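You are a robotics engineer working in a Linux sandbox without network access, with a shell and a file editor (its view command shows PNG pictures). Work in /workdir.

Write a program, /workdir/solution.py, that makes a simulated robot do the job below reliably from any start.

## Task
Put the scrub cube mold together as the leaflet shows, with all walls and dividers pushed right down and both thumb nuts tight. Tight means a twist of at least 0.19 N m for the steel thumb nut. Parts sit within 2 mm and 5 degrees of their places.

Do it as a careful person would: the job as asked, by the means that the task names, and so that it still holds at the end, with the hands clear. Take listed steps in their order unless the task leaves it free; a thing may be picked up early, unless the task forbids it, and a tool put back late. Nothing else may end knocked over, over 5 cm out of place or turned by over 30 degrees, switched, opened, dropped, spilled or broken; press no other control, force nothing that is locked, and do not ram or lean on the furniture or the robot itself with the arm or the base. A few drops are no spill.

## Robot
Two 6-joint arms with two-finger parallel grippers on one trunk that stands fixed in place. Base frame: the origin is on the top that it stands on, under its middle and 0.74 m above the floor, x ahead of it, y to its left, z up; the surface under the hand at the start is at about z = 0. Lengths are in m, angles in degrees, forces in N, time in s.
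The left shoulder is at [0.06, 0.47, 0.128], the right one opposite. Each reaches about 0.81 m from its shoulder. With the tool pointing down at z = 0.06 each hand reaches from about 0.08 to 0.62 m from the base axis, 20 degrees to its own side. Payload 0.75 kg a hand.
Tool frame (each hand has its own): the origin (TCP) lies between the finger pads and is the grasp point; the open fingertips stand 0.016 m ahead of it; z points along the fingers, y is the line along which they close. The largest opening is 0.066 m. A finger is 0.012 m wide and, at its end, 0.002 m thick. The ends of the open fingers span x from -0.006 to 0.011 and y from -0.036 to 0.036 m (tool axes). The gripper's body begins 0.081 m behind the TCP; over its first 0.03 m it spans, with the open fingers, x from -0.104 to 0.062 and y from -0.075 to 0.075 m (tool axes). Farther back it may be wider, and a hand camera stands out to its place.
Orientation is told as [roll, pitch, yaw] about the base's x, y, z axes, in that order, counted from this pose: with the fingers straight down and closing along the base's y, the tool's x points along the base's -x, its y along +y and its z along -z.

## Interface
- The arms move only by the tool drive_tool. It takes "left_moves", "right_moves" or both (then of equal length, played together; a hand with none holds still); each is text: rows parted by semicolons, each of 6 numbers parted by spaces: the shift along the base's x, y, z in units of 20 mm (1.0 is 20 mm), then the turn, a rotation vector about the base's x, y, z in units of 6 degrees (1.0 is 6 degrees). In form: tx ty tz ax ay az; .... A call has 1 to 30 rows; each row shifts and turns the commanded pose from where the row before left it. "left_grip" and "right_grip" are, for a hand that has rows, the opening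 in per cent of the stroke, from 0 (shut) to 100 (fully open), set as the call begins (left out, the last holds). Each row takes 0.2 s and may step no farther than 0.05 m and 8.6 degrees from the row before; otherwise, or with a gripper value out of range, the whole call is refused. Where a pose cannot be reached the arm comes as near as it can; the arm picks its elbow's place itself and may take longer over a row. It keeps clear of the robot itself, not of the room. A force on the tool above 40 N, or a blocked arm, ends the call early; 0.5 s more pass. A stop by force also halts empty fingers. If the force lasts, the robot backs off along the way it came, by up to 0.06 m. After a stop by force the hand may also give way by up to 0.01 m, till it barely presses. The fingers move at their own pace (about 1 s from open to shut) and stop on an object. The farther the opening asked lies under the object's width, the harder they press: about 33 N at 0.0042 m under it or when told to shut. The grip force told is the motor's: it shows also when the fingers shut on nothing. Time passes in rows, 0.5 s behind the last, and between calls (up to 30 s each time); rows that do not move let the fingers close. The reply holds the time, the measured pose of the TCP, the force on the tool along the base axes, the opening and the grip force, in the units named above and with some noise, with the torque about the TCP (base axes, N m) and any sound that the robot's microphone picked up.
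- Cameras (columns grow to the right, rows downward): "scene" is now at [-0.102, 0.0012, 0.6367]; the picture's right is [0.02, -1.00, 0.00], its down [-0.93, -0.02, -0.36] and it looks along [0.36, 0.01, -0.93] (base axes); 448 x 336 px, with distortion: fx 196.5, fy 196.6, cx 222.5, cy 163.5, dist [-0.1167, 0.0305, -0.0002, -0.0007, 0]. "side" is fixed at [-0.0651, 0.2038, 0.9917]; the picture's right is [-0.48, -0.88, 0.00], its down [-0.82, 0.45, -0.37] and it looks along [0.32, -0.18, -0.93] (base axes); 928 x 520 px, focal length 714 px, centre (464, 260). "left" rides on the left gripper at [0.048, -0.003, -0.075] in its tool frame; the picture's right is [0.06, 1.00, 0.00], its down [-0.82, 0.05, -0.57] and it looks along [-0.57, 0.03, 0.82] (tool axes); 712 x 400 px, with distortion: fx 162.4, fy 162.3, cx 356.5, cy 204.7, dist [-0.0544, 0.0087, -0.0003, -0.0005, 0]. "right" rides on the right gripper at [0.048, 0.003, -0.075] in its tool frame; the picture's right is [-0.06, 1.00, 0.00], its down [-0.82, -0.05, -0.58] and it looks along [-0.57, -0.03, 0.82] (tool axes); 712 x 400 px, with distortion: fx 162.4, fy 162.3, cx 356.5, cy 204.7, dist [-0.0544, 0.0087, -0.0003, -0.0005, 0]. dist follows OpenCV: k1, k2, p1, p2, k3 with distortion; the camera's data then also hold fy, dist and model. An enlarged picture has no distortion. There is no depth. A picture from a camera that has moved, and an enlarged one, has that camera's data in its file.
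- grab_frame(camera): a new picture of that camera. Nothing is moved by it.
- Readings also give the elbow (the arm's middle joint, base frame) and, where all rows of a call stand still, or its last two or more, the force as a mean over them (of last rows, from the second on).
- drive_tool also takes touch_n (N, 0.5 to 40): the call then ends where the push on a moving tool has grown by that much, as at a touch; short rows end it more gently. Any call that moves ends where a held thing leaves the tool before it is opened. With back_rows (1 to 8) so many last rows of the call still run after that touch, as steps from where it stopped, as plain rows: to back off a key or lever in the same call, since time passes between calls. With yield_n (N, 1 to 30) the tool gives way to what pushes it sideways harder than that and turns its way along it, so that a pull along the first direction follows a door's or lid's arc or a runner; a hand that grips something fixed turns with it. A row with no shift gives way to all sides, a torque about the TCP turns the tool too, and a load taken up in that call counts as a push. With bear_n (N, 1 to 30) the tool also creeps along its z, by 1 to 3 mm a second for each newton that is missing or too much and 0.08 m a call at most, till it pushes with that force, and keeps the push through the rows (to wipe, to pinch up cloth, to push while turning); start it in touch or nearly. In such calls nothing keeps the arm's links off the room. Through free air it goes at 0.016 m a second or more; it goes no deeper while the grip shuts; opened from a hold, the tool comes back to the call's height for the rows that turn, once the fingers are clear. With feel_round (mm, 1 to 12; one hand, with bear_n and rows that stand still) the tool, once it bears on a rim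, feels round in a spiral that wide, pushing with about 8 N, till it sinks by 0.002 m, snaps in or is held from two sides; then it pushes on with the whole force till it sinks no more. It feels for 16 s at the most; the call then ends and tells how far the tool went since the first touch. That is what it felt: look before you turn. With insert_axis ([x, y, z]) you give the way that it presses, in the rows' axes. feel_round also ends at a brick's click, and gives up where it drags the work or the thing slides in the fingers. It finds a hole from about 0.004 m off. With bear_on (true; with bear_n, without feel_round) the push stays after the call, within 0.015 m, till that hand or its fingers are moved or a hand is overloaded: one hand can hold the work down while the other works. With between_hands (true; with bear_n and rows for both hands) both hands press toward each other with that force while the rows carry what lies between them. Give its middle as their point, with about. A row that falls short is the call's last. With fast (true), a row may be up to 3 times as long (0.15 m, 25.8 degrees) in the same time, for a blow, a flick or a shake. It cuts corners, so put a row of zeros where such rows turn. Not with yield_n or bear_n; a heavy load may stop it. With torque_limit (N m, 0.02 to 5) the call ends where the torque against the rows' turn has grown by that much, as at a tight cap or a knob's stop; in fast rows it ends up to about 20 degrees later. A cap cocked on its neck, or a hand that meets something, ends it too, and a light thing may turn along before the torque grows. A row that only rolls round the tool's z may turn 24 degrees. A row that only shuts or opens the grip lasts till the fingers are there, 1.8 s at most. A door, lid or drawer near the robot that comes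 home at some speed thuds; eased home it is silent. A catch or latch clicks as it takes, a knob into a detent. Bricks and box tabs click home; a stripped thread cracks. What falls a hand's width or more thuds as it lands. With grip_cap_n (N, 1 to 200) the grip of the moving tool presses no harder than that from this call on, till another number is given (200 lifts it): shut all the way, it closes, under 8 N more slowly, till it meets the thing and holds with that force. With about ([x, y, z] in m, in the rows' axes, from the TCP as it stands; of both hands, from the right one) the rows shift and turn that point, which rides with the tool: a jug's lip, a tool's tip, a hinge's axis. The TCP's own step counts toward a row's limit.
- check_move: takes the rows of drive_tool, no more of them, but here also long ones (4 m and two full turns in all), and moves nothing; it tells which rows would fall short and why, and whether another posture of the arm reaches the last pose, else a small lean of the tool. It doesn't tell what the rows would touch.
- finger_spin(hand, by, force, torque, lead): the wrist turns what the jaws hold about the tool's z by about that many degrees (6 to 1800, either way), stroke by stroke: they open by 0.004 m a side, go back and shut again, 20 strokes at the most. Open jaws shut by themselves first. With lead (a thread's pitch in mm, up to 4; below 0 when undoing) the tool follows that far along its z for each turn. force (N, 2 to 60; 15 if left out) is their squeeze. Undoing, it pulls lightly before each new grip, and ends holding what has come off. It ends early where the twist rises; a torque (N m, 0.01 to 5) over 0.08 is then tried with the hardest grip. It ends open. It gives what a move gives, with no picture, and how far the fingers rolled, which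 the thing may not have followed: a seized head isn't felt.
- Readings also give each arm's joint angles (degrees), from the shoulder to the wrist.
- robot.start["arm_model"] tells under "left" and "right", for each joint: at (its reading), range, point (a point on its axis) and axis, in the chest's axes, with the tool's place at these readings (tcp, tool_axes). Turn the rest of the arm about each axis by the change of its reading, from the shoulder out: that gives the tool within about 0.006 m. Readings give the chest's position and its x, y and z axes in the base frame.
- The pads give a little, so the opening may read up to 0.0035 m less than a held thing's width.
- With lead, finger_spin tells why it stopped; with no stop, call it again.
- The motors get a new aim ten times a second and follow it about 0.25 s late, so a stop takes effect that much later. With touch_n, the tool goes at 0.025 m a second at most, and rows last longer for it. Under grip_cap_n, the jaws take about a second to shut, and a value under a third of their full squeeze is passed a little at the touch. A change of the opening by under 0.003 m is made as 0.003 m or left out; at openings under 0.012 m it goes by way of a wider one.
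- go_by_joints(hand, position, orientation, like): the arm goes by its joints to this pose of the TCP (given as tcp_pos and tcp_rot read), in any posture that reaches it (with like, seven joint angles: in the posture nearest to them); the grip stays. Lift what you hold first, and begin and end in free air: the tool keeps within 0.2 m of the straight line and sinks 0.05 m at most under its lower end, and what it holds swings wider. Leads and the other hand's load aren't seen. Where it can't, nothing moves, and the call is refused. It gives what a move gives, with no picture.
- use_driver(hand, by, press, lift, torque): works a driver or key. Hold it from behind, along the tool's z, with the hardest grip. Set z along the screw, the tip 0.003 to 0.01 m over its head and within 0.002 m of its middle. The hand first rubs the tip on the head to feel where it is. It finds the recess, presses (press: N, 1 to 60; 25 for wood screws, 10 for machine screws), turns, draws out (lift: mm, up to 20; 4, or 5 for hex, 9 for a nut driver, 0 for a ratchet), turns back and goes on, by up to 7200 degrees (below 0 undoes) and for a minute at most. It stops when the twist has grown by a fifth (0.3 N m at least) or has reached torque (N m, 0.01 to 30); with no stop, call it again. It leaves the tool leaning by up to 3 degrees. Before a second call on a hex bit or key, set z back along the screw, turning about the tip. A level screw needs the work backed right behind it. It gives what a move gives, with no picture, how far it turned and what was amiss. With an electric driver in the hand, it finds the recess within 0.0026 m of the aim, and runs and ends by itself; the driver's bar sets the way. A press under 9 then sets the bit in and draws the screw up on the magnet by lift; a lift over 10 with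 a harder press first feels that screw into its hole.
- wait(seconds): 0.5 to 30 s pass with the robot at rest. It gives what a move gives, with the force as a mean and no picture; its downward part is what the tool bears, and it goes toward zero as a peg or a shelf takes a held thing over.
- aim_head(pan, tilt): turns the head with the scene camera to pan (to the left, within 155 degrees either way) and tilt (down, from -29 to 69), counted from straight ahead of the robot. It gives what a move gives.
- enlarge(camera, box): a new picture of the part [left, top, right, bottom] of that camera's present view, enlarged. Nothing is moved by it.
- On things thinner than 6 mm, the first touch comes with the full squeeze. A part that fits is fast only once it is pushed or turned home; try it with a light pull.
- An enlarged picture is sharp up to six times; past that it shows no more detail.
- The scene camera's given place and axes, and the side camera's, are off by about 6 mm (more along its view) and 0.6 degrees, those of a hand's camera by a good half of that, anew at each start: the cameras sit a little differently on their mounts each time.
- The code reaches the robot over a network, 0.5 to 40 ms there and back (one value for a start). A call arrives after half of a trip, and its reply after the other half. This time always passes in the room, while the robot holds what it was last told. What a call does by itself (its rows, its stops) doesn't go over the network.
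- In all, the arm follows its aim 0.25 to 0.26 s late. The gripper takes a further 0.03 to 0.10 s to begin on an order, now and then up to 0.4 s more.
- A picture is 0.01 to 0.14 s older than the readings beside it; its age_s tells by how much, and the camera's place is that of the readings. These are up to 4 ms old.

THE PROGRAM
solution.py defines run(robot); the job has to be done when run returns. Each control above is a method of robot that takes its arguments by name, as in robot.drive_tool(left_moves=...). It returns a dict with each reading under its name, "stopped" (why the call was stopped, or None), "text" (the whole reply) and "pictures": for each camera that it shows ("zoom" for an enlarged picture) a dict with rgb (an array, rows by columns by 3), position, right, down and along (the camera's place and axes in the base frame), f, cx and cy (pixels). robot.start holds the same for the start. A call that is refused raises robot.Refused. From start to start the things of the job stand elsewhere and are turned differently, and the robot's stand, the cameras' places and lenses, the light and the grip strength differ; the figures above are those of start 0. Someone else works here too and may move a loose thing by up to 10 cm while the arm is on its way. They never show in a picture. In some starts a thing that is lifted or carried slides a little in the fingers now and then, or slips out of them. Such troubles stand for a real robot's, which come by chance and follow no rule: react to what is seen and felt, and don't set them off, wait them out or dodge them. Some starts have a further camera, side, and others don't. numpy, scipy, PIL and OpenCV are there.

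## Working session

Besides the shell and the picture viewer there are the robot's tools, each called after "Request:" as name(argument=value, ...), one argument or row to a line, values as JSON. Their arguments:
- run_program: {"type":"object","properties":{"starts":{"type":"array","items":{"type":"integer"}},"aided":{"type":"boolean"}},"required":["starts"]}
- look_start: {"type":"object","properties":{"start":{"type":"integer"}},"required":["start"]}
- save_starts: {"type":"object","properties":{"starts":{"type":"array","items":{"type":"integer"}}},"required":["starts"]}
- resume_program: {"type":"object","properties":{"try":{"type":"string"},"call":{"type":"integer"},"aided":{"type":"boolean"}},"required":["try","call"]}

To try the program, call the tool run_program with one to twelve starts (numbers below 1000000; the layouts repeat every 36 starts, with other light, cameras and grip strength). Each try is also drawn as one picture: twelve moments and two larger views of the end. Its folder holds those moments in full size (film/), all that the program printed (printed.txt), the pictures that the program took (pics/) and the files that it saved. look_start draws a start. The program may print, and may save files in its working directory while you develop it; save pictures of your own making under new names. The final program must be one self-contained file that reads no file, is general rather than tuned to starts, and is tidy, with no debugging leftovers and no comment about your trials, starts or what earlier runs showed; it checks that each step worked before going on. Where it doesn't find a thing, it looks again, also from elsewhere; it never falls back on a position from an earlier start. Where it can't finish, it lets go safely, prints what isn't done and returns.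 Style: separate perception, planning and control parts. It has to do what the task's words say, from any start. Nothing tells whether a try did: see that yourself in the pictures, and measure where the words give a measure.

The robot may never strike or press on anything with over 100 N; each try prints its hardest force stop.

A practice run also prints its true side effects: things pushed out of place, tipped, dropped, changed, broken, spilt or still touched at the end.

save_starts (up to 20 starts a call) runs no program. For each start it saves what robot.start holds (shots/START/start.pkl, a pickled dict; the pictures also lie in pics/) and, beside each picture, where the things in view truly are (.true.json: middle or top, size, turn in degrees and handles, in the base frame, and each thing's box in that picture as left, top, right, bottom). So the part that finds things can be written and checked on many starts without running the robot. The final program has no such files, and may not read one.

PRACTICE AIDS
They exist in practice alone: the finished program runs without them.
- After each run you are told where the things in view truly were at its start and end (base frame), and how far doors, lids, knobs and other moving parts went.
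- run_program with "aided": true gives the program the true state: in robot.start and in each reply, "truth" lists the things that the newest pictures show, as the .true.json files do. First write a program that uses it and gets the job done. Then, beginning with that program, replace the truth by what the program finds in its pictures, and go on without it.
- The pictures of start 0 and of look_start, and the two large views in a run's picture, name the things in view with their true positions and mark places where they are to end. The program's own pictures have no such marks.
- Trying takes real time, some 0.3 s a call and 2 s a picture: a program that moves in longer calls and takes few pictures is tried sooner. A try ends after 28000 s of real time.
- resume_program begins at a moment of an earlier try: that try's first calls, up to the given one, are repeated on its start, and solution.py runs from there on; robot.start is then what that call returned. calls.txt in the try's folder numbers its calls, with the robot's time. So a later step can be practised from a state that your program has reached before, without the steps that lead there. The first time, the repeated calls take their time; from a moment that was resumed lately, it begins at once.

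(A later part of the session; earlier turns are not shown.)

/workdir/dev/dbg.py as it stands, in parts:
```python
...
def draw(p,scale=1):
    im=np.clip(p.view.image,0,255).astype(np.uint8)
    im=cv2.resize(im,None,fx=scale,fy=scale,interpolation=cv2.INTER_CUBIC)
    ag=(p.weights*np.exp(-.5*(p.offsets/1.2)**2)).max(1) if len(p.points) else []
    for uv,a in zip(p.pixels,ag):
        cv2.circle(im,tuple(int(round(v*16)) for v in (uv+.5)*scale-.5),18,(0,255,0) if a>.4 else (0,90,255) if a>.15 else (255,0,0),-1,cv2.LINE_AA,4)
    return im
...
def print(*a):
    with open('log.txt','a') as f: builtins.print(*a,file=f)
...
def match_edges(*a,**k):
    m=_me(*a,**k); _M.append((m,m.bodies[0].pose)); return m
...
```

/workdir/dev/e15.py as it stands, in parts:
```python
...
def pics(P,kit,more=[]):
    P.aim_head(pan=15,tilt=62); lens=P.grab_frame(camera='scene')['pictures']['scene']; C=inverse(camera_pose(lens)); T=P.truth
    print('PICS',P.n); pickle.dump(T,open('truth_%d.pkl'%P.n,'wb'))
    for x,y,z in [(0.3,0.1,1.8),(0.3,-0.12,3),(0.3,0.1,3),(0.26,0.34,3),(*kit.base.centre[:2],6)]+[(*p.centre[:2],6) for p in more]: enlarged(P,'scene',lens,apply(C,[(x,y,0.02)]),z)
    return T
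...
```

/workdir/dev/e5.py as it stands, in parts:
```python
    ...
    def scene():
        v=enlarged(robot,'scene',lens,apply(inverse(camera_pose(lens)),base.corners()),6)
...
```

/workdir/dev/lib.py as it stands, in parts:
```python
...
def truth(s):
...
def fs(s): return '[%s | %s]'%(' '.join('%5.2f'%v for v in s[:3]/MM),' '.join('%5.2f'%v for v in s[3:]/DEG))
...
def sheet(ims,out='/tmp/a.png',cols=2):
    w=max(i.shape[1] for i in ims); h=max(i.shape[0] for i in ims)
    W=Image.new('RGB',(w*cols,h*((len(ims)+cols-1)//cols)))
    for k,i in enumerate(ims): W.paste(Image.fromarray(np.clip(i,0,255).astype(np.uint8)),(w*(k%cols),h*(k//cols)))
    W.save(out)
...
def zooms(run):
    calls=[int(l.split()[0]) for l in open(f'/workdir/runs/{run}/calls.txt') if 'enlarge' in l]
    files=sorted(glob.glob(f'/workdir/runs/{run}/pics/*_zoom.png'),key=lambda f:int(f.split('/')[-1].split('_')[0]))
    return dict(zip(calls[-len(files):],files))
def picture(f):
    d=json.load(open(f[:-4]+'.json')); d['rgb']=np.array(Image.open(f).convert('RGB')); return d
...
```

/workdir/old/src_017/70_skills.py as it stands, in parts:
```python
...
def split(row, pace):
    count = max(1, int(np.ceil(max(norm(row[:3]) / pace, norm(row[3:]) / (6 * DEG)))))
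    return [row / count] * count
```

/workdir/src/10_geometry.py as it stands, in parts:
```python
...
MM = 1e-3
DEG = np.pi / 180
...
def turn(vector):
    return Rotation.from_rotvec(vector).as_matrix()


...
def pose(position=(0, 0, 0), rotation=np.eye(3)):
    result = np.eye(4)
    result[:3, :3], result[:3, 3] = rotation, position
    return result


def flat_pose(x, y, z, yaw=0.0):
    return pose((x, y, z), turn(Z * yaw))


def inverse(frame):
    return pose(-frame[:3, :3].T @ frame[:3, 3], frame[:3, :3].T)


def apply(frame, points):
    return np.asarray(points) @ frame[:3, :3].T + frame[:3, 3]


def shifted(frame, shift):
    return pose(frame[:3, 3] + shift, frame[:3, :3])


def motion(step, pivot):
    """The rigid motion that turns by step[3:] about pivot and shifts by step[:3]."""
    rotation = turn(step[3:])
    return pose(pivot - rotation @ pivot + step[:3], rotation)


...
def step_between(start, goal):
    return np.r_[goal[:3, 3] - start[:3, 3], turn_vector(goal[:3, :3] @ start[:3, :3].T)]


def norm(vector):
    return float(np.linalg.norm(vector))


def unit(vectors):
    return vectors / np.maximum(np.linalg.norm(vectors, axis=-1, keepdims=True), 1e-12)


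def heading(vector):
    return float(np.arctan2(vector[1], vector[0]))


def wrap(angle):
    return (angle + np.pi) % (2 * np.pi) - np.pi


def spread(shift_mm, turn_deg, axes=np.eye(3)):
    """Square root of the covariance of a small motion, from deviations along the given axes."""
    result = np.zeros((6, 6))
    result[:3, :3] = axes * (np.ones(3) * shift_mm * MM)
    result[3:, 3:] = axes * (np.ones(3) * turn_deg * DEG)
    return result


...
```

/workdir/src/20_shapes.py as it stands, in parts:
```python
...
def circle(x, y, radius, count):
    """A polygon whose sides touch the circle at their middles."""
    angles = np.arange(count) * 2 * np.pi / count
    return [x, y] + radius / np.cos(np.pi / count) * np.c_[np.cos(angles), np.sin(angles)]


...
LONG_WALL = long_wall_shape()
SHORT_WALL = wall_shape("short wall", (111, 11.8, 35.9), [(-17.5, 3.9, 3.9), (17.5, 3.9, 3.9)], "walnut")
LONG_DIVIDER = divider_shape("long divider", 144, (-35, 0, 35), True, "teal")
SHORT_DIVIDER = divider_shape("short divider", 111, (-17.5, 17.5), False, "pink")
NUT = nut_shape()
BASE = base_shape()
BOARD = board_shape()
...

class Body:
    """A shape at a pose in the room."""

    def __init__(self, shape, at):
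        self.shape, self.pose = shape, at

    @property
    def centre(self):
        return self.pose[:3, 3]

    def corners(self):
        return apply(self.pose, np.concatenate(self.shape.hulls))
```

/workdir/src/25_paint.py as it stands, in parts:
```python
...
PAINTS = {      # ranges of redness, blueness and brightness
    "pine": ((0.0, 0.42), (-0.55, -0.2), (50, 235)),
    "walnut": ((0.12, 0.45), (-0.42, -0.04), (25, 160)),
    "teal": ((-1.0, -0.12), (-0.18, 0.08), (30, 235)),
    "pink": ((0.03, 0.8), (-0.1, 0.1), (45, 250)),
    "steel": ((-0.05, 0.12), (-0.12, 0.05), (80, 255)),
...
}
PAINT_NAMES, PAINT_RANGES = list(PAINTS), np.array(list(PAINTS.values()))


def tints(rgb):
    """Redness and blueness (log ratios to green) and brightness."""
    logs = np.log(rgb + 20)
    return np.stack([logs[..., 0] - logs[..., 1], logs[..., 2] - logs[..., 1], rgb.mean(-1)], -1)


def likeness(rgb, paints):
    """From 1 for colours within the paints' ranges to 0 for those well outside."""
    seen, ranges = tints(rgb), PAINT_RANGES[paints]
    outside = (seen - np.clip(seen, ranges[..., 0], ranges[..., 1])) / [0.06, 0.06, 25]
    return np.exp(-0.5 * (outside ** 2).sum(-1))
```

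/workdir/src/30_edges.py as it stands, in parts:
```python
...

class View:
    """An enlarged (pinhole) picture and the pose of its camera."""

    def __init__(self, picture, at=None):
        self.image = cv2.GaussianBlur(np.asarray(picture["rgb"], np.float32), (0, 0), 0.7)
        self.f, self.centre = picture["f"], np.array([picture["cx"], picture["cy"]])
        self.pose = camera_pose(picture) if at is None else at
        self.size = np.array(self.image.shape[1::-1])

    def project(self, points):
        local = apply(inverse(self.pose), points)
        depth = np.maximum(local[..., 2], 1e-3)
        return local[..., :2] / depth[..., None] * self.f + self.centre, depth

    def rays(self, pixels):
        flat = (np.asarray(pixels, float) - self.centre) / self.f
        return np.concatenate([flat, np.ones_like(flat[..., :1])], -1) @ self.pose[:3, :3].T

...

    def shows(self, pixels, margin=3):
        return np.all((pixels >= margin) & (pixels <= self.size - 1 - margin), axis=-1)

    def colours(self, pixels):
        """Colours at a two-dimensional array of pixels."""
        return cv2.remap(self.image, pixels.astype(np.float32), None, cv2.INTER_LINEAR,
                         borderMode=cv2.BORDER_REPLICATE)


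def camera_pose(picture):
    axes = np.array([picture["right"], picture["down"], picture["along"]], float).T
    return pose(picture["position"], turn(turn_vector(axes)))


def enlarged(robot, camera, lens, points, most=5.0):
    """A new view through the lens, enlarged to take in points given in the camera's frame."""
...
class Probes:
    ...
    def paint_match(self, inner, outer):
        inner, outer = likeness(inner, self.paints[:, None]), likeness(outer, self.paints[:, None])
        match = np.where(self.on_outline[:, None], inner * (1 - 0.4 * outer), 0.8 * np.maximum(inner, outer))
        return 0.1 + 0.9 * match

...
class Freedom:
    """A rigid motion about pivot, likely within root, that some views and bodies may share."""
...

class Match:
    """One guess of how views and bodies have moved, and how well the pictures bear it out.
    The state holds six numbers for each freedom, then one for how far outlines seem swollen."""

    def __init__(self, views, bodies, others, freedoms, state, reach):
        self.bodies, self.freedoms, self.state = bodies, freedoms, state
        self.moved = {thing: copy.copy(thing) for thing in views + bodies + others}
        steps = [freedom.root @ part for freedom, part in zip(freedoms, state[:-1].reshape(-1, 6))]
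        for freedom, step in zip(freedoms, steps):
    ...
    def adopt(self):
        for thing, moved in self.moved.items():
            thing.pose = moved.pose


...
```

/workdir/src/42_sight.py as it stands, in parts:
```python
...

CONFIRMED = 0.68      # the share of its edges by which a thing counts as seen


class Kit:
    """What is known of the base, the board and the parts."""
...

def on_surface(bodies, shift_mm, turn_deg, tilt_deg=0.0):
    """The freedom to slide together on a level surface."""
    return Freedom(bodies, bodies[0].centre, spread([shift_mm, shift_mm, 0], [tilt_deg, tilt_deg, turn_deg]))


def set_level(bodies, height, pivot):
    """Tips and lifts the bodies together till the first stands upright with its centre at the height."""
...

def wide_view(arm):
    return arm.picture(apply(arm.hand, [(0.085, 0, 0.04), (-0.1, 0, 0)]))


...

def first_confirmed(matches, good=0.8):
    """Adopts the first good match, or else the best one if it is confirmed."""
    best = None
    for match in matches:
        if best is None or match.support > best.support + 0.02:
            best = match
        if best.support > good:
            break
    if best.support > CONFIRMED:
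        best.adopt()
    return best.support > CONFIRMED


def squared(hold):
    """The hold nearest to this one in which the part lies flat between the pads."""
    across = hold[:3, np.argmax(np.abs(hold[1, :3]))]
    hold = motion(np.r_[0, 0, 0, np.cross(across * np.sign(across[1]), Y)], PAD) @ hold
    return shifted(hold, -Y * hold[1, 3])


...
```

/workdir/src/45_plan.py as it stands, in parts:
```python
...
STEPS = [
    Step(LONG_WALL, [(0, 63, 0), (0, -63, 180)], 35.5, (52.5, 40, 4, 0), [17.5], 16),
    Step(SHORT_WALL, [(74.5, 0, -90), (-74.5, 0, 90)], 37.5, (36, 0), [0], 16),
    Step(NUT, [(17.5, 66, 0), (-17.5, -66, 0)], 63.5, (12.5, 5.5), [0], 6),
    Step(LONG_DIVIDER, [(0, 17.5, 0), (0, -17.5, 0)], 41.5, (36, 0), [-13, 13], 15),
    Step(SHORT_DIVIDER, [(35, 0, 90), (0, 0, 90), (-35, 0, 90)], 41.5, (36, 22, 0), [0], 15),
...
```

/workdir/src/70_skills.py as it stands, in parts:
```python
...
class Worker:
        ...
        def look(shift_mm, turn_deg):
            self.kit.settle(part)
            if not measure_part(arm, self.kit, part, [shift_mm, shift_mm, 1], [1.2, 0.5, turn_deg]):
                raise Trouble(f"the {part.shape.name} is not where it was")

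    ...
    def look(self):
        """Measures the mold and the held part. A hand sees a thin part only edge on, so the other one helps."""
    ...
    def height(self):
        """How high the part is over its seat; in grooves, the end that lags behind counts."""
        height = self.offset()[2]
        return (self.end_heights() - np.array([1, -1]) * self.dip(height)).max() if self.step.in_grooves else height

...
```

View /tmp/a.png

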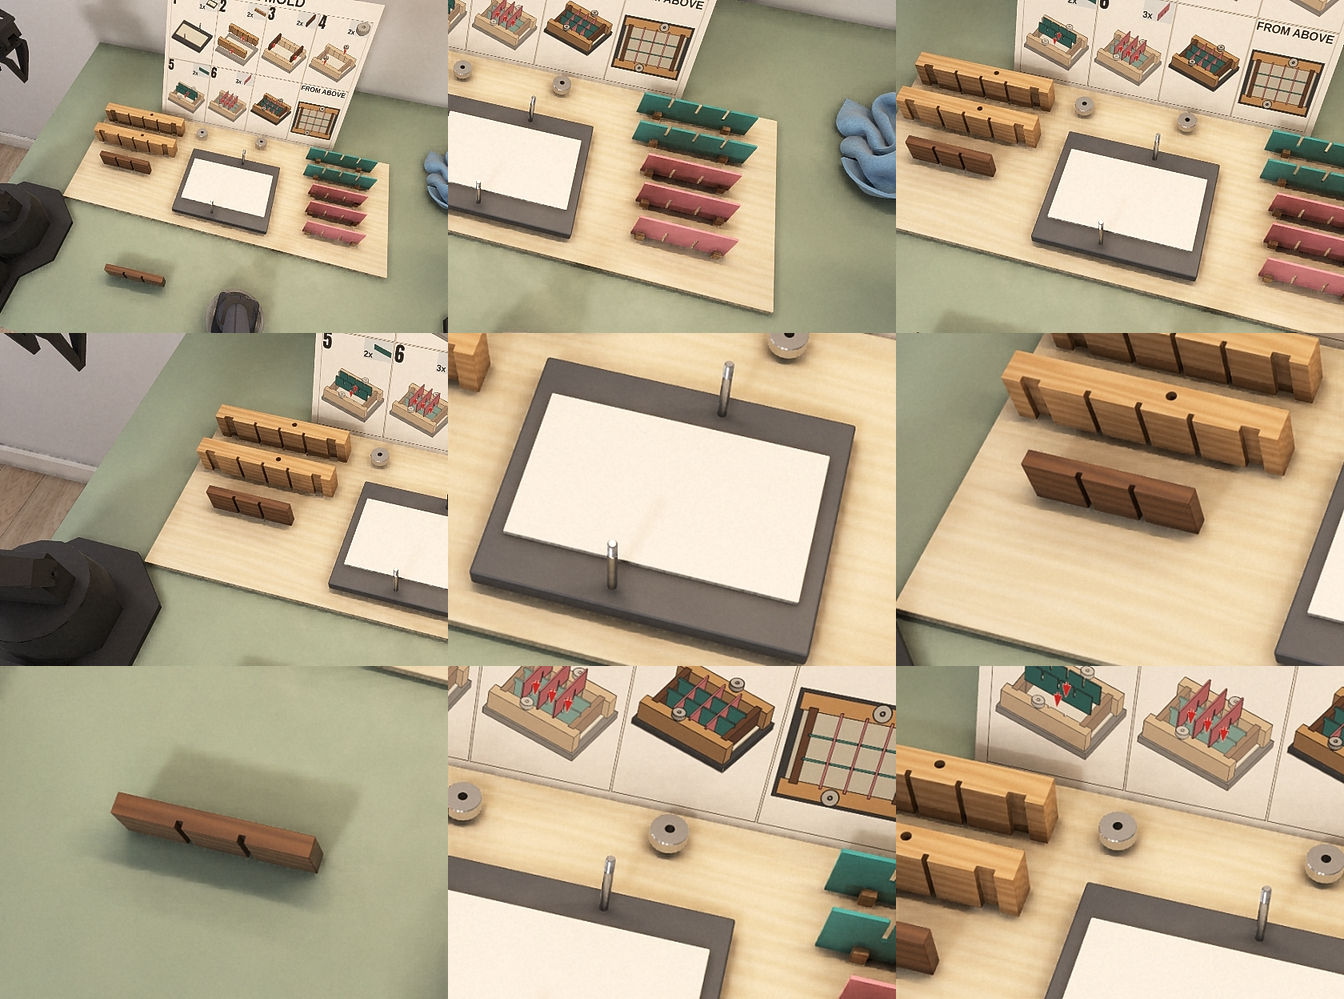

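```bash
cd /workdir/dev && cat > s1.py <<'E'
from lib import *
R={}
def add(k,v): R.setdefault(k,[]).append(v)
def do(pic,T):
    v=View(pic); base=[b for b in T if b.shape is BASE][0]; board=[b for b in T if b.shape is BOARD][0]; T=[b for b in T if b.tilt<4]
    m=match_edges([v],T,[],[Freedom([v],base.centre,spread(7,0.6))]); m.adopt()
    def col(b,pts):
        p=apply(b.pose,np.array(pts,float)*MM); c=v.colours(v.project(p)[0][None])[0]; c=c[np.argsort(c.sum(1))]; return tints(c[int(len(c)*0.6)])
    B=col(board,[(x,-125,0) for x in range(-300,301,30)]); add('board abs',B)
    def rel(k,t): add(k,np.r_[t[:2]-B[:2],np.log((t[2]+20)/(B[2]+20))])
    rel('table',col(board,[(x,-165,-9) for x in range(-100,301,30)])); rel('slate',col(base,[(x,-68,15) for x in range(-80,81,20)])); rel('liner',col(base,[(x,0,19) for x in range(-70,71,20)]))
    add('slate abs',col(base,[(x,-68,15) for x in range(-80,81,20)])); add('table abs',col(board,[(x,-165,-9) for x in range(-100,301,30)]))
    rel('leaflet',col(board,[(x,150,12) for x in range(-100,101,30)]))
    for b in T:
        s=b.shape.size/MM/2; side=np.sign(apply(inverse(b.pose),v.pose[:3,3])[1])
        if b.shape is NUT: rel('nut',col(b,[(*p,8) for p in circle(0,0,8,8)]))
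        elif b.shape not in (BASE,BOARD):
            rel(b.shape.name+' side',col(b,[(x,side*s[1],4) for x in (-48,-26,-9,9,26,48)]))
            if s[1]>3: rel(b.shape.name+' top',col(b,[(x,1,s[2]) for x in (-48,-26,-9,5,30,48)]))
if sys.argv[1]=='z':
    for r in sorted(glob.glob('/workdir/runs/019*')+glob.glob('/workdir/runs/022*')):
        r=r.split('/')[-1]; z=zooms(r); do(picture(z[min(z)]),truth(int(r.split('start')[1])))
else:
    for s in range(36): do(picture(glob.glob(f'/workdir/shots/{s}/pics/*scene.png')[0]),truth(s))
for k,v in R.items(): print('%-20s'%k,*[np.percentile(np.array(v)[:,i],[0,10,50,90,100]) for i in range(3)])
E
python3 s1.py z; echo; python3 s1.py s
```

```text
board abs            [0.04 0.04 0.08 0.11 0.13] [-0.25 -0.2  -0.17 -0.16 -0.15] [192.69 203.33 210.44 217.75 231.62]
table                [-0.1  -0.1  -0.09 -0.07 -0.06] [-0.    0.    0.01  0.02  0.03] [-0.18 -0.18 -0.16 -0.15 -0.15]
slate                [-0.03 -0.01 -0.    0.01  0.03] [0.1  0.11 0.12 0.13 0.13] [-0.58 -0.57 -0.52 -0.51 -0.49]
liner                [-0.11 -0.06 -0.05 -0.05 -0.05] [0.12 0.12 0.13 0.15 0.16] [0.09 0.11 0.12 0.12 0.13]
slate abs            [0.05 0.05 0.08 0.1  0.14] [-0.14 -0.09 -0.05 -0.04 -0.04] [106.08 106.5  113.86 120.88 134.65]
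table abs            [-0.03 -0.03 -0.01  0.02  0.05] [-0.24 -0.19 -0.16 -0.15 -0.15] [161.74 167.09 173.82 183.36 197.56]
leaflet              [-0.03 -0.03 -0.02 -0.01  0.01] [0.08 0.08 0.09 0.09 0.1 ] [-0.01 -0.01  0.01  0.02  0.02]
long divider side    [-0.51 -0.48 -0.42 -0.39 -0.36] [0.04 0.04 0.05 0.09 0.1 ] [-0.99 -0.98 -0.95 -0.92 -0.91]
long wall side       [0.19 0.19 0.21 0.24 0.27] [-0.23 -0.21 -0.19 -0.15 -0.12] [-0.98 -0.86 -0.79 -0.73 -0.68]
long wall top        [0.14 0.14 0.15 0.17 0.19] [-0.24 -0.22 -0.21 -0.19 -0.18] [-0.25 -0.24 -0.2  -0.19 -0.17]
short divider side   [0.36 0.38 0.44 0.47 0.49] [0.09 0.11 0.14 0.18 0.19] [-0.75 -0.71 -0.62 -0.42 -0.35]
short wall side      [0.09 0.11 0.23 0.26 0.27] [-0.16 -0.15 -0.12 -0.01  0.  ] [-1.14 -1.13 -1.08 -0.67 -0.59]
short wall top       [0.23 0.24 0.25 0.26 0.29] [-0.14 -0.13 -0.1  -0.08 -0.04] [-0.76 -0.73 -0.68 -0.63 -0.59]
nut                  [-0.01  0.    0.01  0.02  0.06] [0.05 0.06 0.07 0.08 0.1 ] [-0.27 -0.27 -0.24 -0.22 -0.2 ]

board abs            [0.01 0.03 0.06 0.1  0.14] [-0.24 -0.19 -0.15 -0.11 -0.08] [196.26 200.27 219.67 233.26 235.7 ]
table                [-0.12 -0.09 -0.07 -0.04 -0.03] [-0.04 -0.04 -0.01  0.01  0.04] [-0.21 -0.18 -0.15 -0.11 -0.08]
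slate                [-0.02 -0.02  0.02  0.05  0.06] [0.04 0.06 0.09 0.12 0.15] [-0.65 -0.62 -0.52 -0.47 -0.44]
liner                [-0.09 -0.07 -0.04 -0.03 -0.02] [0.06 0.08 0.12 0.16 0.18] [0.05 0.06 0.09 0.15 0.19]
slate abs            [0.01 0.04 0.08 0.11 0.13] [-0.13 -0.09 -0.07 -0.03 -0.  ] [ 93.72 100.6  118.82 134.93 138.68]
table abs            [-0.06 -0.04  0.    0.02  0.05] [-0.23 -0.19 -0.16 -0.13 -0.1 ] [164.9  167.9  187.55 199.47 214.48]
leaflet              [-0.06 -0.04 -0.03 -0.01  0.03] [0.05 0.05 0.08 0.11 0.13] [-0.02 -0.    0.03  0.08  0.13]
long divider side    [-0.54 -0.43 -0.38 -0.32 -0.25] [-0.05 -0.02  0.02  0.06  0.08] [-1.01 -0.95 -0.86 -0.79 -0.76]
long wall side       [0.2  0.2  0.23 0.27 0.31] [-0.29 -0.27 -0.23 -0.19 -0.15] [-0.9  -0.81 -0.71 -0.6  -0.44]
long wall top        [0.06 0.07 0.1  0.15 0.21] [-0.24 -0.21 -0.18 -0.15 -0.11] [-0.27 -0.2  -0.12 -0.06 -0.03]
short divider side   [0.28 0.35 0.43 0.48 0.51] [0.01 0.06 0.1  0.15 0.19] [-0.75 -0.66 -0.54 -0.33 -0.29]
short wall side      [0.06 0.14 0.26 0.3  0.34] [-0.24 -0.21 -0.16 -0.1  -0.01] [-1.26 -1.08 -1.01 -0.54 -0.32]
short wall top       [0.12 0.18 0.23 0.27 0.29] [-0.19 -0.17 -0.13 -0.08 -0.02] [-0.79 -0.71 -0.61 -0.52 -0.47]
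nut                  [-0.02 -0.01  0.02  0.05  0.07] [-0.02 -0.01  0.03  0.06  0.08] [-0.3  -0.22 -0.16 -0.11 -0.06]
```

```bash
cd /workdir && for r in 019_start2 019_start26; do grep -B5 -A1 "left the tool" runs/$r/log.txt | sed 's/  */ /g' | cut -c1-140; n=$(grep "left the tool" runs/$r/log.txt | awk '/STOP/{print $2}' | head -1); grep "^ *$n " runs/$r/calls.txt | cut -c1-200; done; grep -h "^  hold" runs/022_*/log.txt | awk '{gsub(/[\[\]|]/," "); if ($2*$2+$4*$4>7 || $6*$6>2) print $2,$4,$6,$9}' | tr '\n' ';'; echo; grep "hold  \[" runs/022_*/log.txt | grep -v "start26\|start10" | sed 's/  */ /g' | cut -c5-120 | head -20
```

```text
 carr [ 1.03 -1.12 74.66 | 0.13 0.14 -0.10] c56 F-3,11,-3.0 #0 0.99 #0 1.00
 carr [ 1.16 -1.11 61.18 | 0.22 -0.06 0.04] c58 F1,-1,3.8 #0 0.99 #0 1.00
 hold [ 1.26 -0.06 -1.60 | 0.27 0.47 0.11] w 0.0237 stretch 0.451 [ 72. 13. 95. -5. 73. -16.]
== checkpoint 58 lower t=53
 lowe 0 [ 0.71 0.15 47.82 | -0.04 -0.16 -0.06] c63 F0,-1,2.6 #0 0.99 #0 1.00
 STOP 64 drive_tool stopped in row 2 (left hand): the held thing left the tool; the commanded pose is now the measured one
TROUBLE stopped in row 2 (left hand): the held thing left the tool; the commanded pose is now the measured one
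== checkpoint 64 trouble t=58
64 58.5 s drive_tool
 lowered t=64
 run1 [-0.00 -0.00 0.00 | 0.00 -0.00 -0.00] c81 F-6,9,-3.7 #0 0.97 #0 0.95
 PLAY #6 0.93 [-0.16 0.12 0.00 | -0.00 -0.00 -0.01]
== checkpoint 81 long wall t=69
MOVE long wall left 0 cost 0.1 lean 0
 STOP 91 drive_tool stopped in row 4 (left hand): the held thing left the tool; the commanded pose is now the measured one
TROUBLE stopped in row 4 (left hand): the held thing left the tool; the commanded pose is now the measured one
== checkpoint 91 trouble t=78
91 78.4 s drive_tool
-0.17 7.91 -0.04 0.011;-3.09 1.61 -4.90 0.0019;1.38 -2.26 0.20 0.0249;-2.80 0.11 -0.45 0.0017;1.95 -2.13 0.26 0.0022;-0.93 3.01 0.17 0.0111;-0.97 13.96 -0.12 0.0111;0.03 2.63 1.81 0.0021;0.34 2.30 2.53 0.0236;0.77 -4.06 -0.13 0.025;0.76 -2.83 0.51 0.0243;-3.22 0.24 -0.14 0.0019;
/022_start2/log.txt: #18 hold [-0.20 -0.07 -3.78 | 0.05 0.38 0.12] 0.82 0.94 52
/022_start2/log.txt: #26 hold [ 0.12 -2.36 -6.67 | -11.45 0.35 0.57] 0.67 0.71 0.73 0.84 53
/022_start2/log.txt: #27 hold [ 3.41 -0.01 -6.62 | -0.21 -11.50 0.15] 0.77 1.00 51
/022_start2/log.txt: #90 hold [-0.00 -0.03 0.35 | -0.18 2.17 0.08] 0.82 0.91 26
/022_start2/log.txt: #94 hold [-0.37 0.16 1.17 | 0.05 2.00 0.34] 0.84 0.93 26
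/022_start2/log.txt: #97 hold [-0.70 0.05 0.63 | 0.00 2.45 0.35] 0.89 0.97 25
/022_start2/log.txt: #114 hold [ 2.74 0.15 -1.52 | 0.04 -1.91 -0.02] 0.84 1.00 24
```

```bash
cd /workdir && python3 - <<'E'
p='src/25_paint.py'; s=open(p).read()
s=s.replace('''PAINT_NAMES, PAINT_RANGES = list(PAINTS), np.array(list(PAINTS.values()))
''','''PAINT_NAMES, PAINT_RANGES = list(PAINTS), np.array(list(PAINTS.values()))
BALANCED_PAINTS = {      # the same for the scene camera, once the board's colour is made a light grey
    BOARD: ((-0.02, 0.04), (-0.05, 0.03), (180, 225)),
    BASE: ((-0.03, 0.06), (0.06, 0.16), (45, 125)),
    LONG_WALL: ((0.08, 0.33), (-0.32, -0.14), (65, 205)),
    SHORT_WALL: ((0.1, 0.35), (-0.2, 0.01), (35, 115)),
    NUT: ((-0.04, 0.07), (0.04, 0.14), (110, 190)),
    LONG_DIVIDER: ((-0.8, -0.25), (-0.05, 0.15), (45, 160)),
    SHORT_DIVIDER: ((0.28, 0.6), (0.04, 0.22), (65, 180)),
}
''')
s=s.replace('''def likeness(rgb, paints):
    """From 1 for colours within the paints' ranges to 0 for those well outside."""
    seen, ranges = tints(rgb), PAINT_RANGES[paints]
''','''def likeness(rgb, ranges):
    """From 1 for colours within the ranges to 0 for those well outside."""
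    seen, ranges = tints(rgb), np.array(ranges)
''')
open(p,'w').write(s)
p='src/30_edges.py'; s=open(p).read()
s=s.replace("inner, outer = likeness(inner, self.paints[:, None]), likeness(outer, self.paints[:, None])","inner, outer = (likeness(colour, PAINT_RANGES[self.paints, None]) for colour in (inner, outer))")
a=s.index('    def rays('); b=s.index('    def shows(')
s=s[:a]+s[b:]
open(p,'w').write(s)

p='src/20_shapes.py'; s=open(p).read()
s=s.replace('''class Body:''','''def mistakable_turns(shape):
    """No turn, and the half turns that keep a part's outline but not its grooves, slots or hole."""
    axes = {LONG_WALL: (Z, X, Y), SHORT_WALL: (Z,)}.get(shape, (X,))
    return [pose(rotation=turn(np.pi * axis)) for axis in (0 * Z, *axes)]


class Body:''')
s=s.rstrip('\n')+'''

    def covers(self, points, margin=0.0):
        """Which points lie over or under the body."""
        return np.all(np.abs(apply(inverse(self.pose), points)[..., :2]) < self.shape.size[:2] / 2 + margin, axis=-1)


class Kit:
    """What is known of the base, the board and the parts."""

    def __init__(self, base, board):
        self.base, self.board, self.loose = base, board, []
        self.placed = {}      # part: its seat on the base

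    def mold(self):
        return [self.base, *self.placed]

    def bodies(self, but=()):
        return [body for body in self.mold() + self.loose if body not in but]

    def ground(self, points):
        """About how high the table, the board or the mold is under the points."""
        return BOARD.size[2] * self.board.covers(points) + (0.045 if self.placed else 0.02) * self.base.covers(points)

    def settle(self, part):
        """Takes a part that seems to stand nearly level on the board or the table to do just that."""
        foot = part.centre[2] - part.shape.size[2] / 2
        for level in (0, BOARD.size[2]):
            if part.pose[2, 2] > np.cos(3 * DEG) and abs(foot - level) < 2.5 * MM:
                set_level([part], level + part.shape.size[2] / 2, part.centre)


def set_level(bodies, height, pivot):
    """Tips and lifts the bodies together till the first stands upright with its centre at the height."""
    tip = motion(np.r_[0, 0, 0, np.cross(bodies[0].pose[:3, 2], Z)], pivot)
    tip[2, 3] += height - apply(tip, bodies[0].centre)[2]
    for body in bodies:
        body.pose = tip @ body.pose


'''
open(p,'w').write(s)

p='src/42_sight.py'; s=open(p).read()
a=s.index('CONFIRMED = '); b=s.index('def wide_view')
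s=s[:a]+s[b:]
a=s.index('def first_confirmed'); b=s.index('def squared')
fc=s[a:b]; s=s[:a]+s[b:]
open(p,'w').write(s)
p='src/30_edges.py'; s=open(p).read()
s=s.replace('''class View:''','''CONFIRMED = 0.68      # the share of its edges by which a thing counts as seen


class View:''')
s=s.replace('''class Match:''','''def on_surface(bodies, shift_mm, turn_deg, tilt_deg=0.0):
    """The freedom to slide together on a level surface."""
    return Freedom(bodies, bodies[0].centre, spread([shift_mm, shift_mm, 0], [tilt_deg, tilt_deg, turn_deg]))


class Match:''')
s+=fc
open(p,'w').write(s)
E
cat > src/40_survey.py <<'E'
# ======================================================================
# Perception: finding things with the scene camera
# ======================================================================

WORK_AREA = ((-0.1, 0.62), (-0.5, 0.65))
ON_ITS_SIDE = turn(X * np.pi / 2)


def outline_contrast(view, painted, centres, half_axes, margin):
    """For boxes at the centres: how much more of the paint lies just inside their outlines than just outside."""
    pixels, depth = view.project(centres)
    spans = view.project(centres[:, None] + half_axes)[0] - pixels[:, None]
    normals = unit(spans[..., ::-1] * [1, -1])
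    middles = np.sign((normals @ spans.transpose(0, 2, 1)).round(6)) @ spans
    rim = middles[:, :, None] + np.linspace(-0.8, 0.8, 5)[:, None] * spans[:, :, None]
    outward = (normals * (margin * view.f / depth)[:, None, None])[:, :, None]
    contrast = 0
    for side, sense in itertools.product((1, -1), repeat=2):
        spots = (pixels[:, None, None] + side * (rim - sense * outward)).reshape(len(centres), -1, 2)
        contrast += sense * cv2.remap(painted, spots.astype(np.float32), None, cv2.INTER_LINEAR)
    weights = np.sqrt(np.linalg.norm(spans, axis=2))
    return (contrast.reshape(-1, 3, 5).mean(2) * weights).sum(1) / (2 * weights.sum(1))


def paint_patches(view, painted, size, rests, ground, count):
    """The likeliest poses of a box of that size and paint, resting on the ground in one of the given ways."""
    margin, painted, found = max(2.5 * MM, 0.035 * size[0]), painted.astype(np.float32), []
    grid = np.stack(np.meshgrid(*(np.arange(*span, margin) for span in WORK_AREA), [0.0]), -1).reshape(-1, 3)
    yaws = np.arange(0, np.pi, 2 * margin / size[0])
    for rest in rests:
        centres = grid + Z * (ground(grid) + np.abs(rest[2]) @ size / 2)[:, None]
        pixels, depth = view.project(centres)
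        centres, pixels = centres[view.shows(pixels)], pixels[view.shows(pixels)].round().astype(int)
        around = cv2.GaussianBlur(painted, (0, 0), 0.3 * np.median(size) * view.f / np.median(depth))
        amount = around[pixels[:, 1], pixels[:, 0]]
        centres = centres[np.argsort(-amount)[:np.clip(np.sum(amount > 0.12), 1, 8000)]]
        rotations = [turn(Z * yaw) @ rest for yaw in yaws]
        scores = np.array([outline_contrast(view, painted, centres, (r * size / 2).T, margin) for r in rotations])
        for _ in range(count):
            yaw, spot = np.unravel_index(scores.argmax(), scores.shape)
            found.append((scores[yaw, spot], pose(centres[spot], rotations[yaw])))
            scores[:, np.all(np.abs((centres - centres[spot]) @ rotations[yaw]) < size / 2 + 0.012, axis=1)] = 0
    return [at for score, at in sorted(found, key=lambda entry: -entry[0])[:count] if score > 0.15]


class Survey:
    """Finds the kit from the head: by colour in a wide picture, then by edges in close ones."""
    AIMS = ((15, 62), (45, 66), (-20, 62))

    def __init__(self, robot):
        self.robot, self.correction = robot, np.eye(4)
        self.aim = self.lens = self.board_colour = None

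    def picture(self, points, most=6.0):
        view = enlarged(self.robot, "scene", self.lens, apply(inverse(camera_pose(self.lens)), points), most)
        view.pose = view.pose @ self.correction
        return view

    def overviews(self):
        """A wide picture from one aim of the head after another."""
        for aim in self.AIMS:
            if aim != self.aim:
                self.robot.aim_head(pan=aim[0], tilt=aim[1])
                self.aim, self.lens = aim, self.robot.grab_frame(camera="scene")["pictures"]["scene"]
            yield self.picture(apply(camera_pose(self.lens), [Z]), 1.7)

    def painted(self, view, shape):
        return likeness((view.image + 20) / (self.board_colour + 20) * 220 - 20, BALANCED_PAINTS[shape]) ** 4

    def base_guesses(self, overview, painted):
        size = np.r_[BASE.size[:2], 0.015]
        patches = paint_patches(overview, painted, size, [np.eye(3)], lambda grid: BOARD.size[2] + grid[:, 2], 3)
        return [shifted(at, -Z * size[2] / 2) for at in patches]

    def find_kit(self):
        """Finds the base and the board under it, and by them the camera's true height and tilt."""
        for overview in self.overviews():
            for at in self.base_guesses(overview, likeness(overview.image, PAINTS["slate"]) ** 4):
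                around = apply(at, np.c_[circle(0, 0, 0.115, 24), np.zeros(24)])
                self.board_colour = np.percentile(overview.colours(overview.project(around)[0][None])[0], 70, axis=0)
                for board in paint_patches(overview, self.painted(overview, BOARD), BOARD.size, [np.eye(3)],
                                           lambda grid: grid[:, 2], 1):
                    far_edge_ahead = flat_pose(0, 0, BOARD.size[2] / 2, np.pi * (board[0, 1] < 0))
                    kit = Kit(Body(BASE, at), Body(BOARD, board @ far_edge_ahead))
                    if self.confirm_kit(kit, overview):
                        return kit
        return None

    def confirm_kit(self, kit, overview):
        views = [overview, self.picture(kit.base.corners(), 5)]
        if not (first_confirmed([match_edges(views[1:], [kit.base], [], [on_surface([kit.base], 6, 3)])])
                and first_confirmed([match_edges([overview], [kit.board], [], [on_surface([kit.board], 14, 2.5)])])):
            return False
        camera = Freedom(views, kit.base.centre, spread([0, 0, 10], [0.8, 0.8, 0]))
        for _ in range(2):
            freedoms = [camera, on_surface([kit.base], 6, 0.5), on_surface([kit.board], 6, 0.5)]
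            match_edges(views, [kit.base, kit.board], [], freedoms, guesses=0).adopt()
        self.correction = inverse(camera_pose(self.lens)) @ overview.pose
        return True

    def find_mold(self, kit):
        """Finds the base again, with all that sits in it."""
        mold, last = kit.mold(), kit.base.pose
        for overview in self.overviews():
            for at in [last] + self.base_guesses(overview, self.painted(overview, BASE)):
                move = at @ flat_pose(0, 0, 0, np.pi * (at[:3, 0] @ last[:3, 0] < 0)) @ inverse(last)
                twins = [Body(body.shape, move @ body.pose) for body in mold]
                view = self.picture(twins[0].corners(), 5)
                if first_confirmed([match_edges([view], twins, [], [on_surface(twins, 6, 3)])]):
                    for body, twin in zip(mold, twins):
                        body.pose = twin.pose
                    first_confirmed([match_edges([overview], [kit.board], mold, [on_surface([kit.board], 3, 1)])])
                    return True
        return False

    def examine(self, shape, guess, others):
        """The best match of the part near the guess: resting level or not, and either way round."""
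        view, matches = self.picture(Body(shape, guess).corners()), []
        free = spread(3, 5)
        free[:3, 2] = 0.012 * unit(view.pose[:3, 3] - guess[:3, 3])
        for flip, (root, handicap) in itertools.product(mistakable_turns(shape),
                                                        ((spread([3, 3, 0.3], [0.2, 0.2, 3]), 0), (free, 4))):
            part = Body(shape, guess @ flip)
            match = match_edges([view], [part], others, [Freedom([part], part.centre, root)])
            matches.append((match.score - handicap - 3 * (part.pose[2, 2] < 0.5), match))
        return max(matches, key=lambda entry: entry[0])[1]

    def find_parts(self, kit, shape, count, hints=()):
        """Finds that many loose parts of a shape anew; hints are poses worth a look."""
        kit.loose = [part for part in kit.loose if part.shape is not shape]
        others, matches, found = kit.bodies(), [], []
        for overview in self.overviews():
            painted = self.painted(overview, shape)
            leaflet = apply(kit.board.pose, list(itertools.product((-0.3, 0.3), (0.15, 0.4), (0.04, 0.1))))
            for outline in [leaflet] + [body.corners() for body in others if body is not kit.base]:
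                cv2.fillConvexPoly(painted, cv2.convexHull(overview.project(outline)[0].round().astype(np.int32)), 0)
            guesses = paint_patches(overview, painted, shape.size, [np.eye(3), ON_ITS_SIDE], kit.ground, 2 * count + 4)
            for tried, guess in enumerate([*hints, *guesses], 1):
                matches.append(self.examine(shape, guess, others))
                found = distinct_parts(matches, kit)[:count]
                if tried >= len(hints) + 2 * count and len(found) == count and found[-1][0] > 0.8:
                    break
            if len(found) == count:
                break
        kit.loose += [part for _, part in found]


def distinct_parts(matches, kit):
    """The confirmed parts with their support, best first, leaving out those that would stand in each other."""
    found, taken = [], list(kit.placed)
    for match in sorted(matches, key=lambda candidate: -candidate.score):
        part = match.moved[match.bodies[0]]
        room = part.shape.size / 2 + 0.008
        if match.support > CONFIRMED and not any(np.all(np.abs(apply(inverse(a.pose), b.centre)) < room)
                                                 for other in taken if other.shape is part.shape
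                                                 for a, b in ((part, other), (other, part))):
            found.append((match.support, part))
            taken.append(part)
    return sorted(found, key=lambda entry: -entry[0])


E
cat > dev/s2.py <<'E'
from lib import *
import lib
class Off(Survey):
    AIMS=((15,62),)
    def __init__(s,run,n=None):
        super().__init__(None); z=zooms(run); n=n or min(z); s.pics=[]
        while n in z: s.pics.append(picture(z[n])); n+=1
        s.aim=s.AIMS[0]; s.lens=s.pics[0]; s.log=[]
    def picture(s,points,most=6):
        V=[View(p) for p in s.pics]; ok=[v for v in V if v.shows(v.project(points)[0],-4).all()]
        v=V[0] if most<2 or not ok else max(ok,key=lambda v:v.f); v.pose=v.pose@s.correction; return v
    def examine(s,*a):
        m=super().examine(*a); s.log.append(m); return m
if __name__=='__main__':
  for r in sys.argv[1:]:
    r=r.split('/')[-1]; T=truth(int(r.split('start')[1])); S=Off(r); t0=time.time(); kit=S.find_kit()
    if not kit: print(r,'NO KIT'); continue
    tb=[b for b in T if b.shape is BASE][0].pose; tb=tb@flat_pose(0,0,0,np.pi*(tb[:3,0]@kit.base.pose[:3,0]<0)); G=tb@inverse(kit.base.pose)
    print(r,fs(step_between(tb,kit.base.pose)),'board',fs(step_between([b for b in T if b.shape is BOARD][0].pose,G@kit.board.pose)),'%.1fs'%(time.time()-t0))
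    o=''
    for st in STEPS:
        t0=time.time(); S.log=[]; S.find_parts(kit,st.shape,len(st.places)); o+='  %dx %.0fs'%(len(S.log),time.time()-t0)
        for p in kit.loose:
            if p.shape is st.shape:
                t=min((b for b in T if b.shape is p.shape),key=lambda b:norm(b.centre-apply(G,p.centre))); m=[m for m in S.log if m.moved[m.bodies[0]] is p][0]
                dy=wrap(2*(heading((G@p.pose)[:3,0])-heading(t.pose[:3,0])))/2/DEG*(p.shape is not NUT)
                o+=' (%.2f %.0f y%.0f t%.0f/%.0f)'%(m.support,norm(t.centre-apply(G,p.centre))/MM,abs(dy),np.degrees(np.arccos(min(1,p.pose[2,2]))),t.tilt)
    print(o)
E
cd dev && python3 s2.py 022_start2 022_start26 022_start12
```

```text
022_start2 NO KIT
022_start26 NO KIT
022_start12 [ 0.88 -4.90  0.00 |  0.00  0.00  0.09] board [-0.52  0.18  0.00 |  0.00  0.00 -0.01] 0.8s
  4x 1s (0.97 0 y0 t0/0) (0.95 0 y0 t0/0)  4x 1s (0.99 0 y0 t0/0) (0.97 0 y0 t0/0)  8x 1s (0.76 161 y0 t90/0)  4x 1s (0.96 5 y2 t10/2) (0.92 1 y0 t0/2)  6x 1s (0.94 2 y0 t3/3) (0.93 1 y0 t0/3) (0.90 0 y0 t0/3)
```

```bash
cd /workdir/dev && cat > s3.py <<'E'
from s2 import *
M=[]; me=lib.match_edges
def me2(*x,**k): m=me(*x,**k); M.append(m); return m
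lib.match_edges=me2
S=Off('022_start2'); S.find_kit(); print([(m.bodies[0].shape.name,round(m.support,2),m.bodies[0].centre) for m in M]); ims=[draw(m.probes[0]) for m in M[:2]]
ims.append(np.repeat(255*likeness(View(S.pics[0]).image,PAINTS['slate'])[...,None]**4,3,2))
S=Off('022_start12'); k=S.find_kit(); S.find_parts(k,NUT,2); print([(round(m.support,2),m.count,m.bodies[0].centre) for m in S.log]); ims+=[draw(m.probes[0]) for m in S.log[:2]]
ims.append(np.repeat(255*S.painted(View(S.pics[0]),NUT)[...,None],3,2))
sheet(ims,cols=3)
E
python3 s3.py
```

```text
[('mold base', 0.36, array([ 0.52, -0.24,  0.01])), ('mold base', 0.59, array([0.21, 0.07, 0.01])), ('mold base', 0.28, array([0.51, 0.42, 0.01]))]
[(0.57, 19, array([0.38, 0.08, 0.02])), (0.76, 17, array([ 0.23, -0.02,  0.04])), (0.41, 44, array([0.45, 0.24, 0.01])), (0.32, 44, array([ 0.31, -0.02,  0.04])), (0.33, 48, array([0.31, 0.16, 0.04])), (0.56, 19, array([0.45, 0.24, 0.01])), (0.58, 18, array([0.38, 0.03, 0.02])), (0.53, 20, array([ 0.31, -0.01,  0.04]))]
```

View /tmp/a.png

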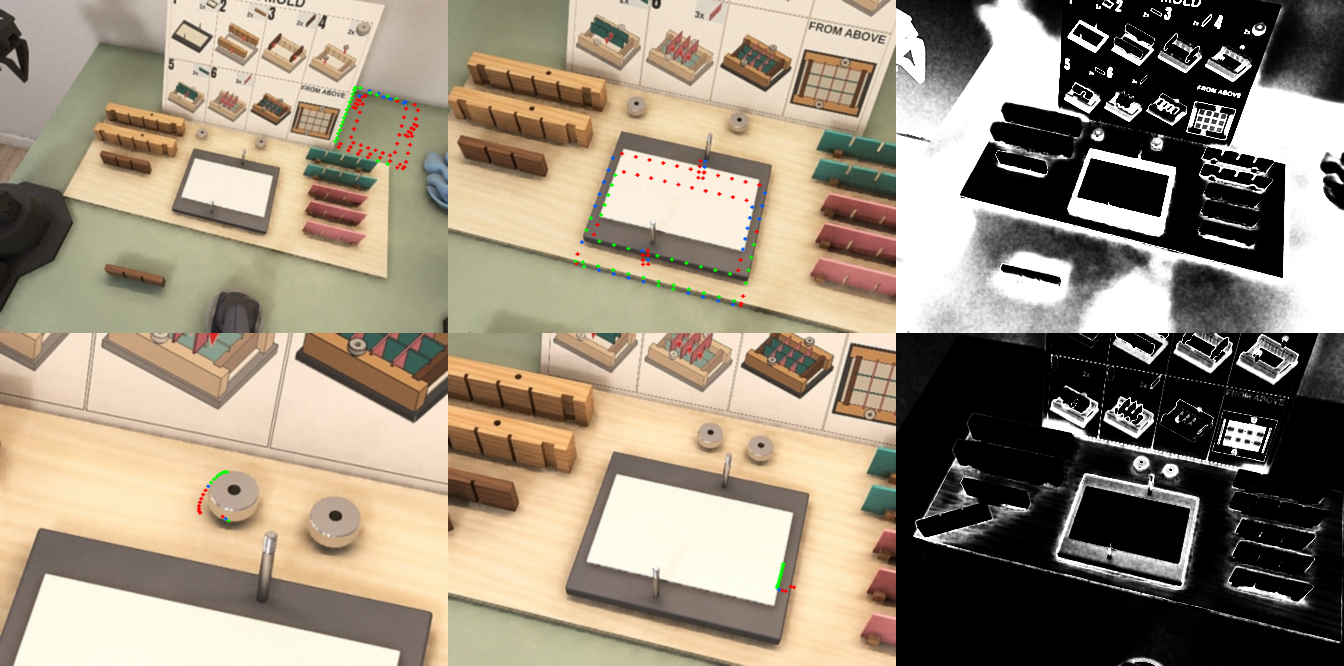

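```bash
cd /workdir && python3 - <<'E'
p='src/40_survey.py'; s=open(p).read()
a=s.index('    def base_guesses'); b=s.index('    def find_kit')
s=s[:a]+s[b:]
s=s.replace('''class Survey:''','''def base_guesses(view, painted, size_mm, above_foot_mm):
    """Poses of the base on the board, from the paint of a slab of it."""
    size, low = np.array(size_mm) * MM, above_foot_mm * MM
    patches = paint_patches(view, painted, size, [np.eye(3)], lambda grid: grid[:, 2] + BOARD.size[2] + low, 3)
    return [shifted(at, -Z * (low + size[2] / 2)) for at in patches]


class Survey:''')
s=s.replace('self.base_guesses(overview, likeness(overview.image, PAINTS["slate"]) ** 4)','base_guesses(overview, (overview.image.min(2) / 255) ** 2, (176, 101, 1), 18.5)')
s=s.replace('self.base_guesses(overview, self.painted(overview, BASE))','base_guesses(overview, self.painted(overview, BASE), (200, 160, 15), 0)')
s=s.replace('"""Finds the base and the board under it, and by them','"""Finds the base by its bright liner, the board under it, and by them')
s=s.replace('''            guesses = paint_patches(overview, painted, shape.size, [np.eye(3), ON_ITS_SIDE], kit.ground, 2 * count + 4)
''','''            rests = [np.eye(3)] if shape is NUT else [np.eye(3), ON_ITS_SIDE]
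            guesses = paint_patches(overview, painted, shape.size, rests, kit.ground, 2 * count + 4)
''')
open(p,'w').write(s)
E
cd dev && python3 s2.py ../runs/022* ../runs/019_start{4,8}
```

```text
022_start1 NO KIT
022_start10 [-1.32  1.26  0.00 |  0.00  0.00  0.53] board [-0.51  0.76  0.00 |  0.00  0.00  0.00] 0.8s
  4x 1s (0.95 0 y0 t0/0) (0.92 0 y0 t0/0)  4x 1s (0.99 0 y0 t0/0) (0.98 0 y0 t0/0)  8x 1s (0.93 0 y0 t0/0)  4x 1s (0.84 1 y0 t0/2) (0.81 1 y0 t0/2)  6x 1s (0.95 0 y0 t0/3) (0.92 3 y0 t4/3) (0.91 0 y0 t0/3)
022_start12 NO KIT
022_start13 [-1.60  0.13  0.00 |  0.00  0.00  0.03] board [-0.58 -53.60  0.00 |  0.00  0.00 -0.03] 0.9s
  4x 1s (0.97 0 y0 t0/0) (0.94 0 y0 t0/0)  4x 1s (0.99 1 y0 t0/0) (0.98 0 y0 t0/0)  8x 1s (0.98 0 y0 t0/0)  4x 1s (0.96 5 y2 t10/2) (0.91 0 y0 t0/2)  6x 1s (0.97 2 y0 t3/3) (0.93 1 y0 t0/3) (0.90 1 y0 t0/3)
022_start2 NO KIT
022_start26 NO KIT
022_start3 [ 5.04 -0.11  0.00 |  0.00  0.00  0.29] board [-0.50 -40.00  0.00 |  0.00  0.00  0.01] 0.9s
  4x 1s (0.96 0 y0 t0/0) (0.96 0 y0 t0/0)  4x 1s (0.99 0 y0 t0/0) (0.98 0 y0 t0/0)  8x 1s (0.70 175 y0 t180/0)  4x 1s (0.92 5 y2 t9/2) (0.88 1 y0 t0/2)  6x 1s (0.95 2 y0 t3/3) (0.94 1 y0 t0/3) (0.91 0 y0 t0/3)
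022_start9 NO KIT
019_start4 [-4.32 -4.35  0.00 |  0.00  0.00 -0.11] board [-0.60  0.13  0.00 |  0.00  0.00  0.05] 0.8s
  4x 1s (0.98 0 y0 t0/0) (0.93 0 y0 t0/0)  4x 1s (0.99 0 y0 t0/0) (0.98 0 y0 t0/0)  8x 1s  4x 1s (0.90 1 y0 t3/2) (0.88 0 y0 t0/2)  6x 1s (0.91 1 y0 t0/3) (0.89 1 y0 t2/3) (0.87 1 y0 t3/3)
019_start8 [-2.97 -5.96  0.00 |  0.00  0.00  0.16] board [-0.48  0.16  0.00 |  0.00  0.00  0.03] 0.8s
  4x 1s (0.98 0 y0 t0/0) (0.93 0 y0 t0/0)  4x 1s (0.99 0 y0 t0/0) (0.97 0 y0 t0/0)  8x 1s  4x 1s (0.91 5 y2 t10/2) (0.89 1 y0 t3/2)  6x 1s (0.88 1 y0 t0/3) (0.87 1 y0 t2/3) (0.83 1 y0 t3/3)
```

```bash
cd /workdir/dev && cat > s3.py <<'E'
from s2 import *
M=[]; me=lib.match_edges
def me2(*x,**k): m=me(*x,**k); M.append(m); return m
lib.match_edges=me2
S=Off('022_start2'); S.find_kit(); print([(m.bodies[0].shape.name,round(m.support,2),m.bodies[0].centre) for m in M]); ims=[draw(m.probes[0]) for m in M[:2]]
S=Off('022_start3'); k=S.find_kit(); ims.append(np.repeat(255*S.painted(View(S.pics[0]),BOARD)[...,None],3,2))
S=Off('019_start4'); k=S.find_kit(); S.find_parts(k,NUT,2); print([(round(m.support,2),m.count,m.bodies[0].centre) for m in S.log]); ims+=[draw(m.probes[0]) for m in S.log[:2]]
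ims.append(np.repeat(255*S.painted(View(S.pics[0]),NUT)[...,None],3,2))
sheet(ims,cols=3)
E
python3 s3.py
```

```text
[('mold base', 0.91, array([0.26, 0.08, 0.01])), ('parts board', 0.34, array([ 0.4 , -0.14,  0.01])), ('mold base', 0.4, array([ 0.6 , -0.08,  0.01])), ('mold base', 0.44, array([0.6 , 0.29, 0.01]))]
[(0.35, 46, array([0.45, 0.24, 0.01])), (0.39, 44, array([0.45, 0.28, 0.01])), (0.45, 44, array([ 0.44, -0.13,  0.01])), (0.3, 46, array([ 0.18, -0.01,  0.04])), (0.3, 47, array([0.18, 0.07, 0.04])), (0.59, 12, array([ 0.25, -0.03,  0.02])), (0.25, 42, array([0.18, 0.1 , 0.04])), (0.42, 48, array([ 0.31, -0.02,  0.04]))]
```

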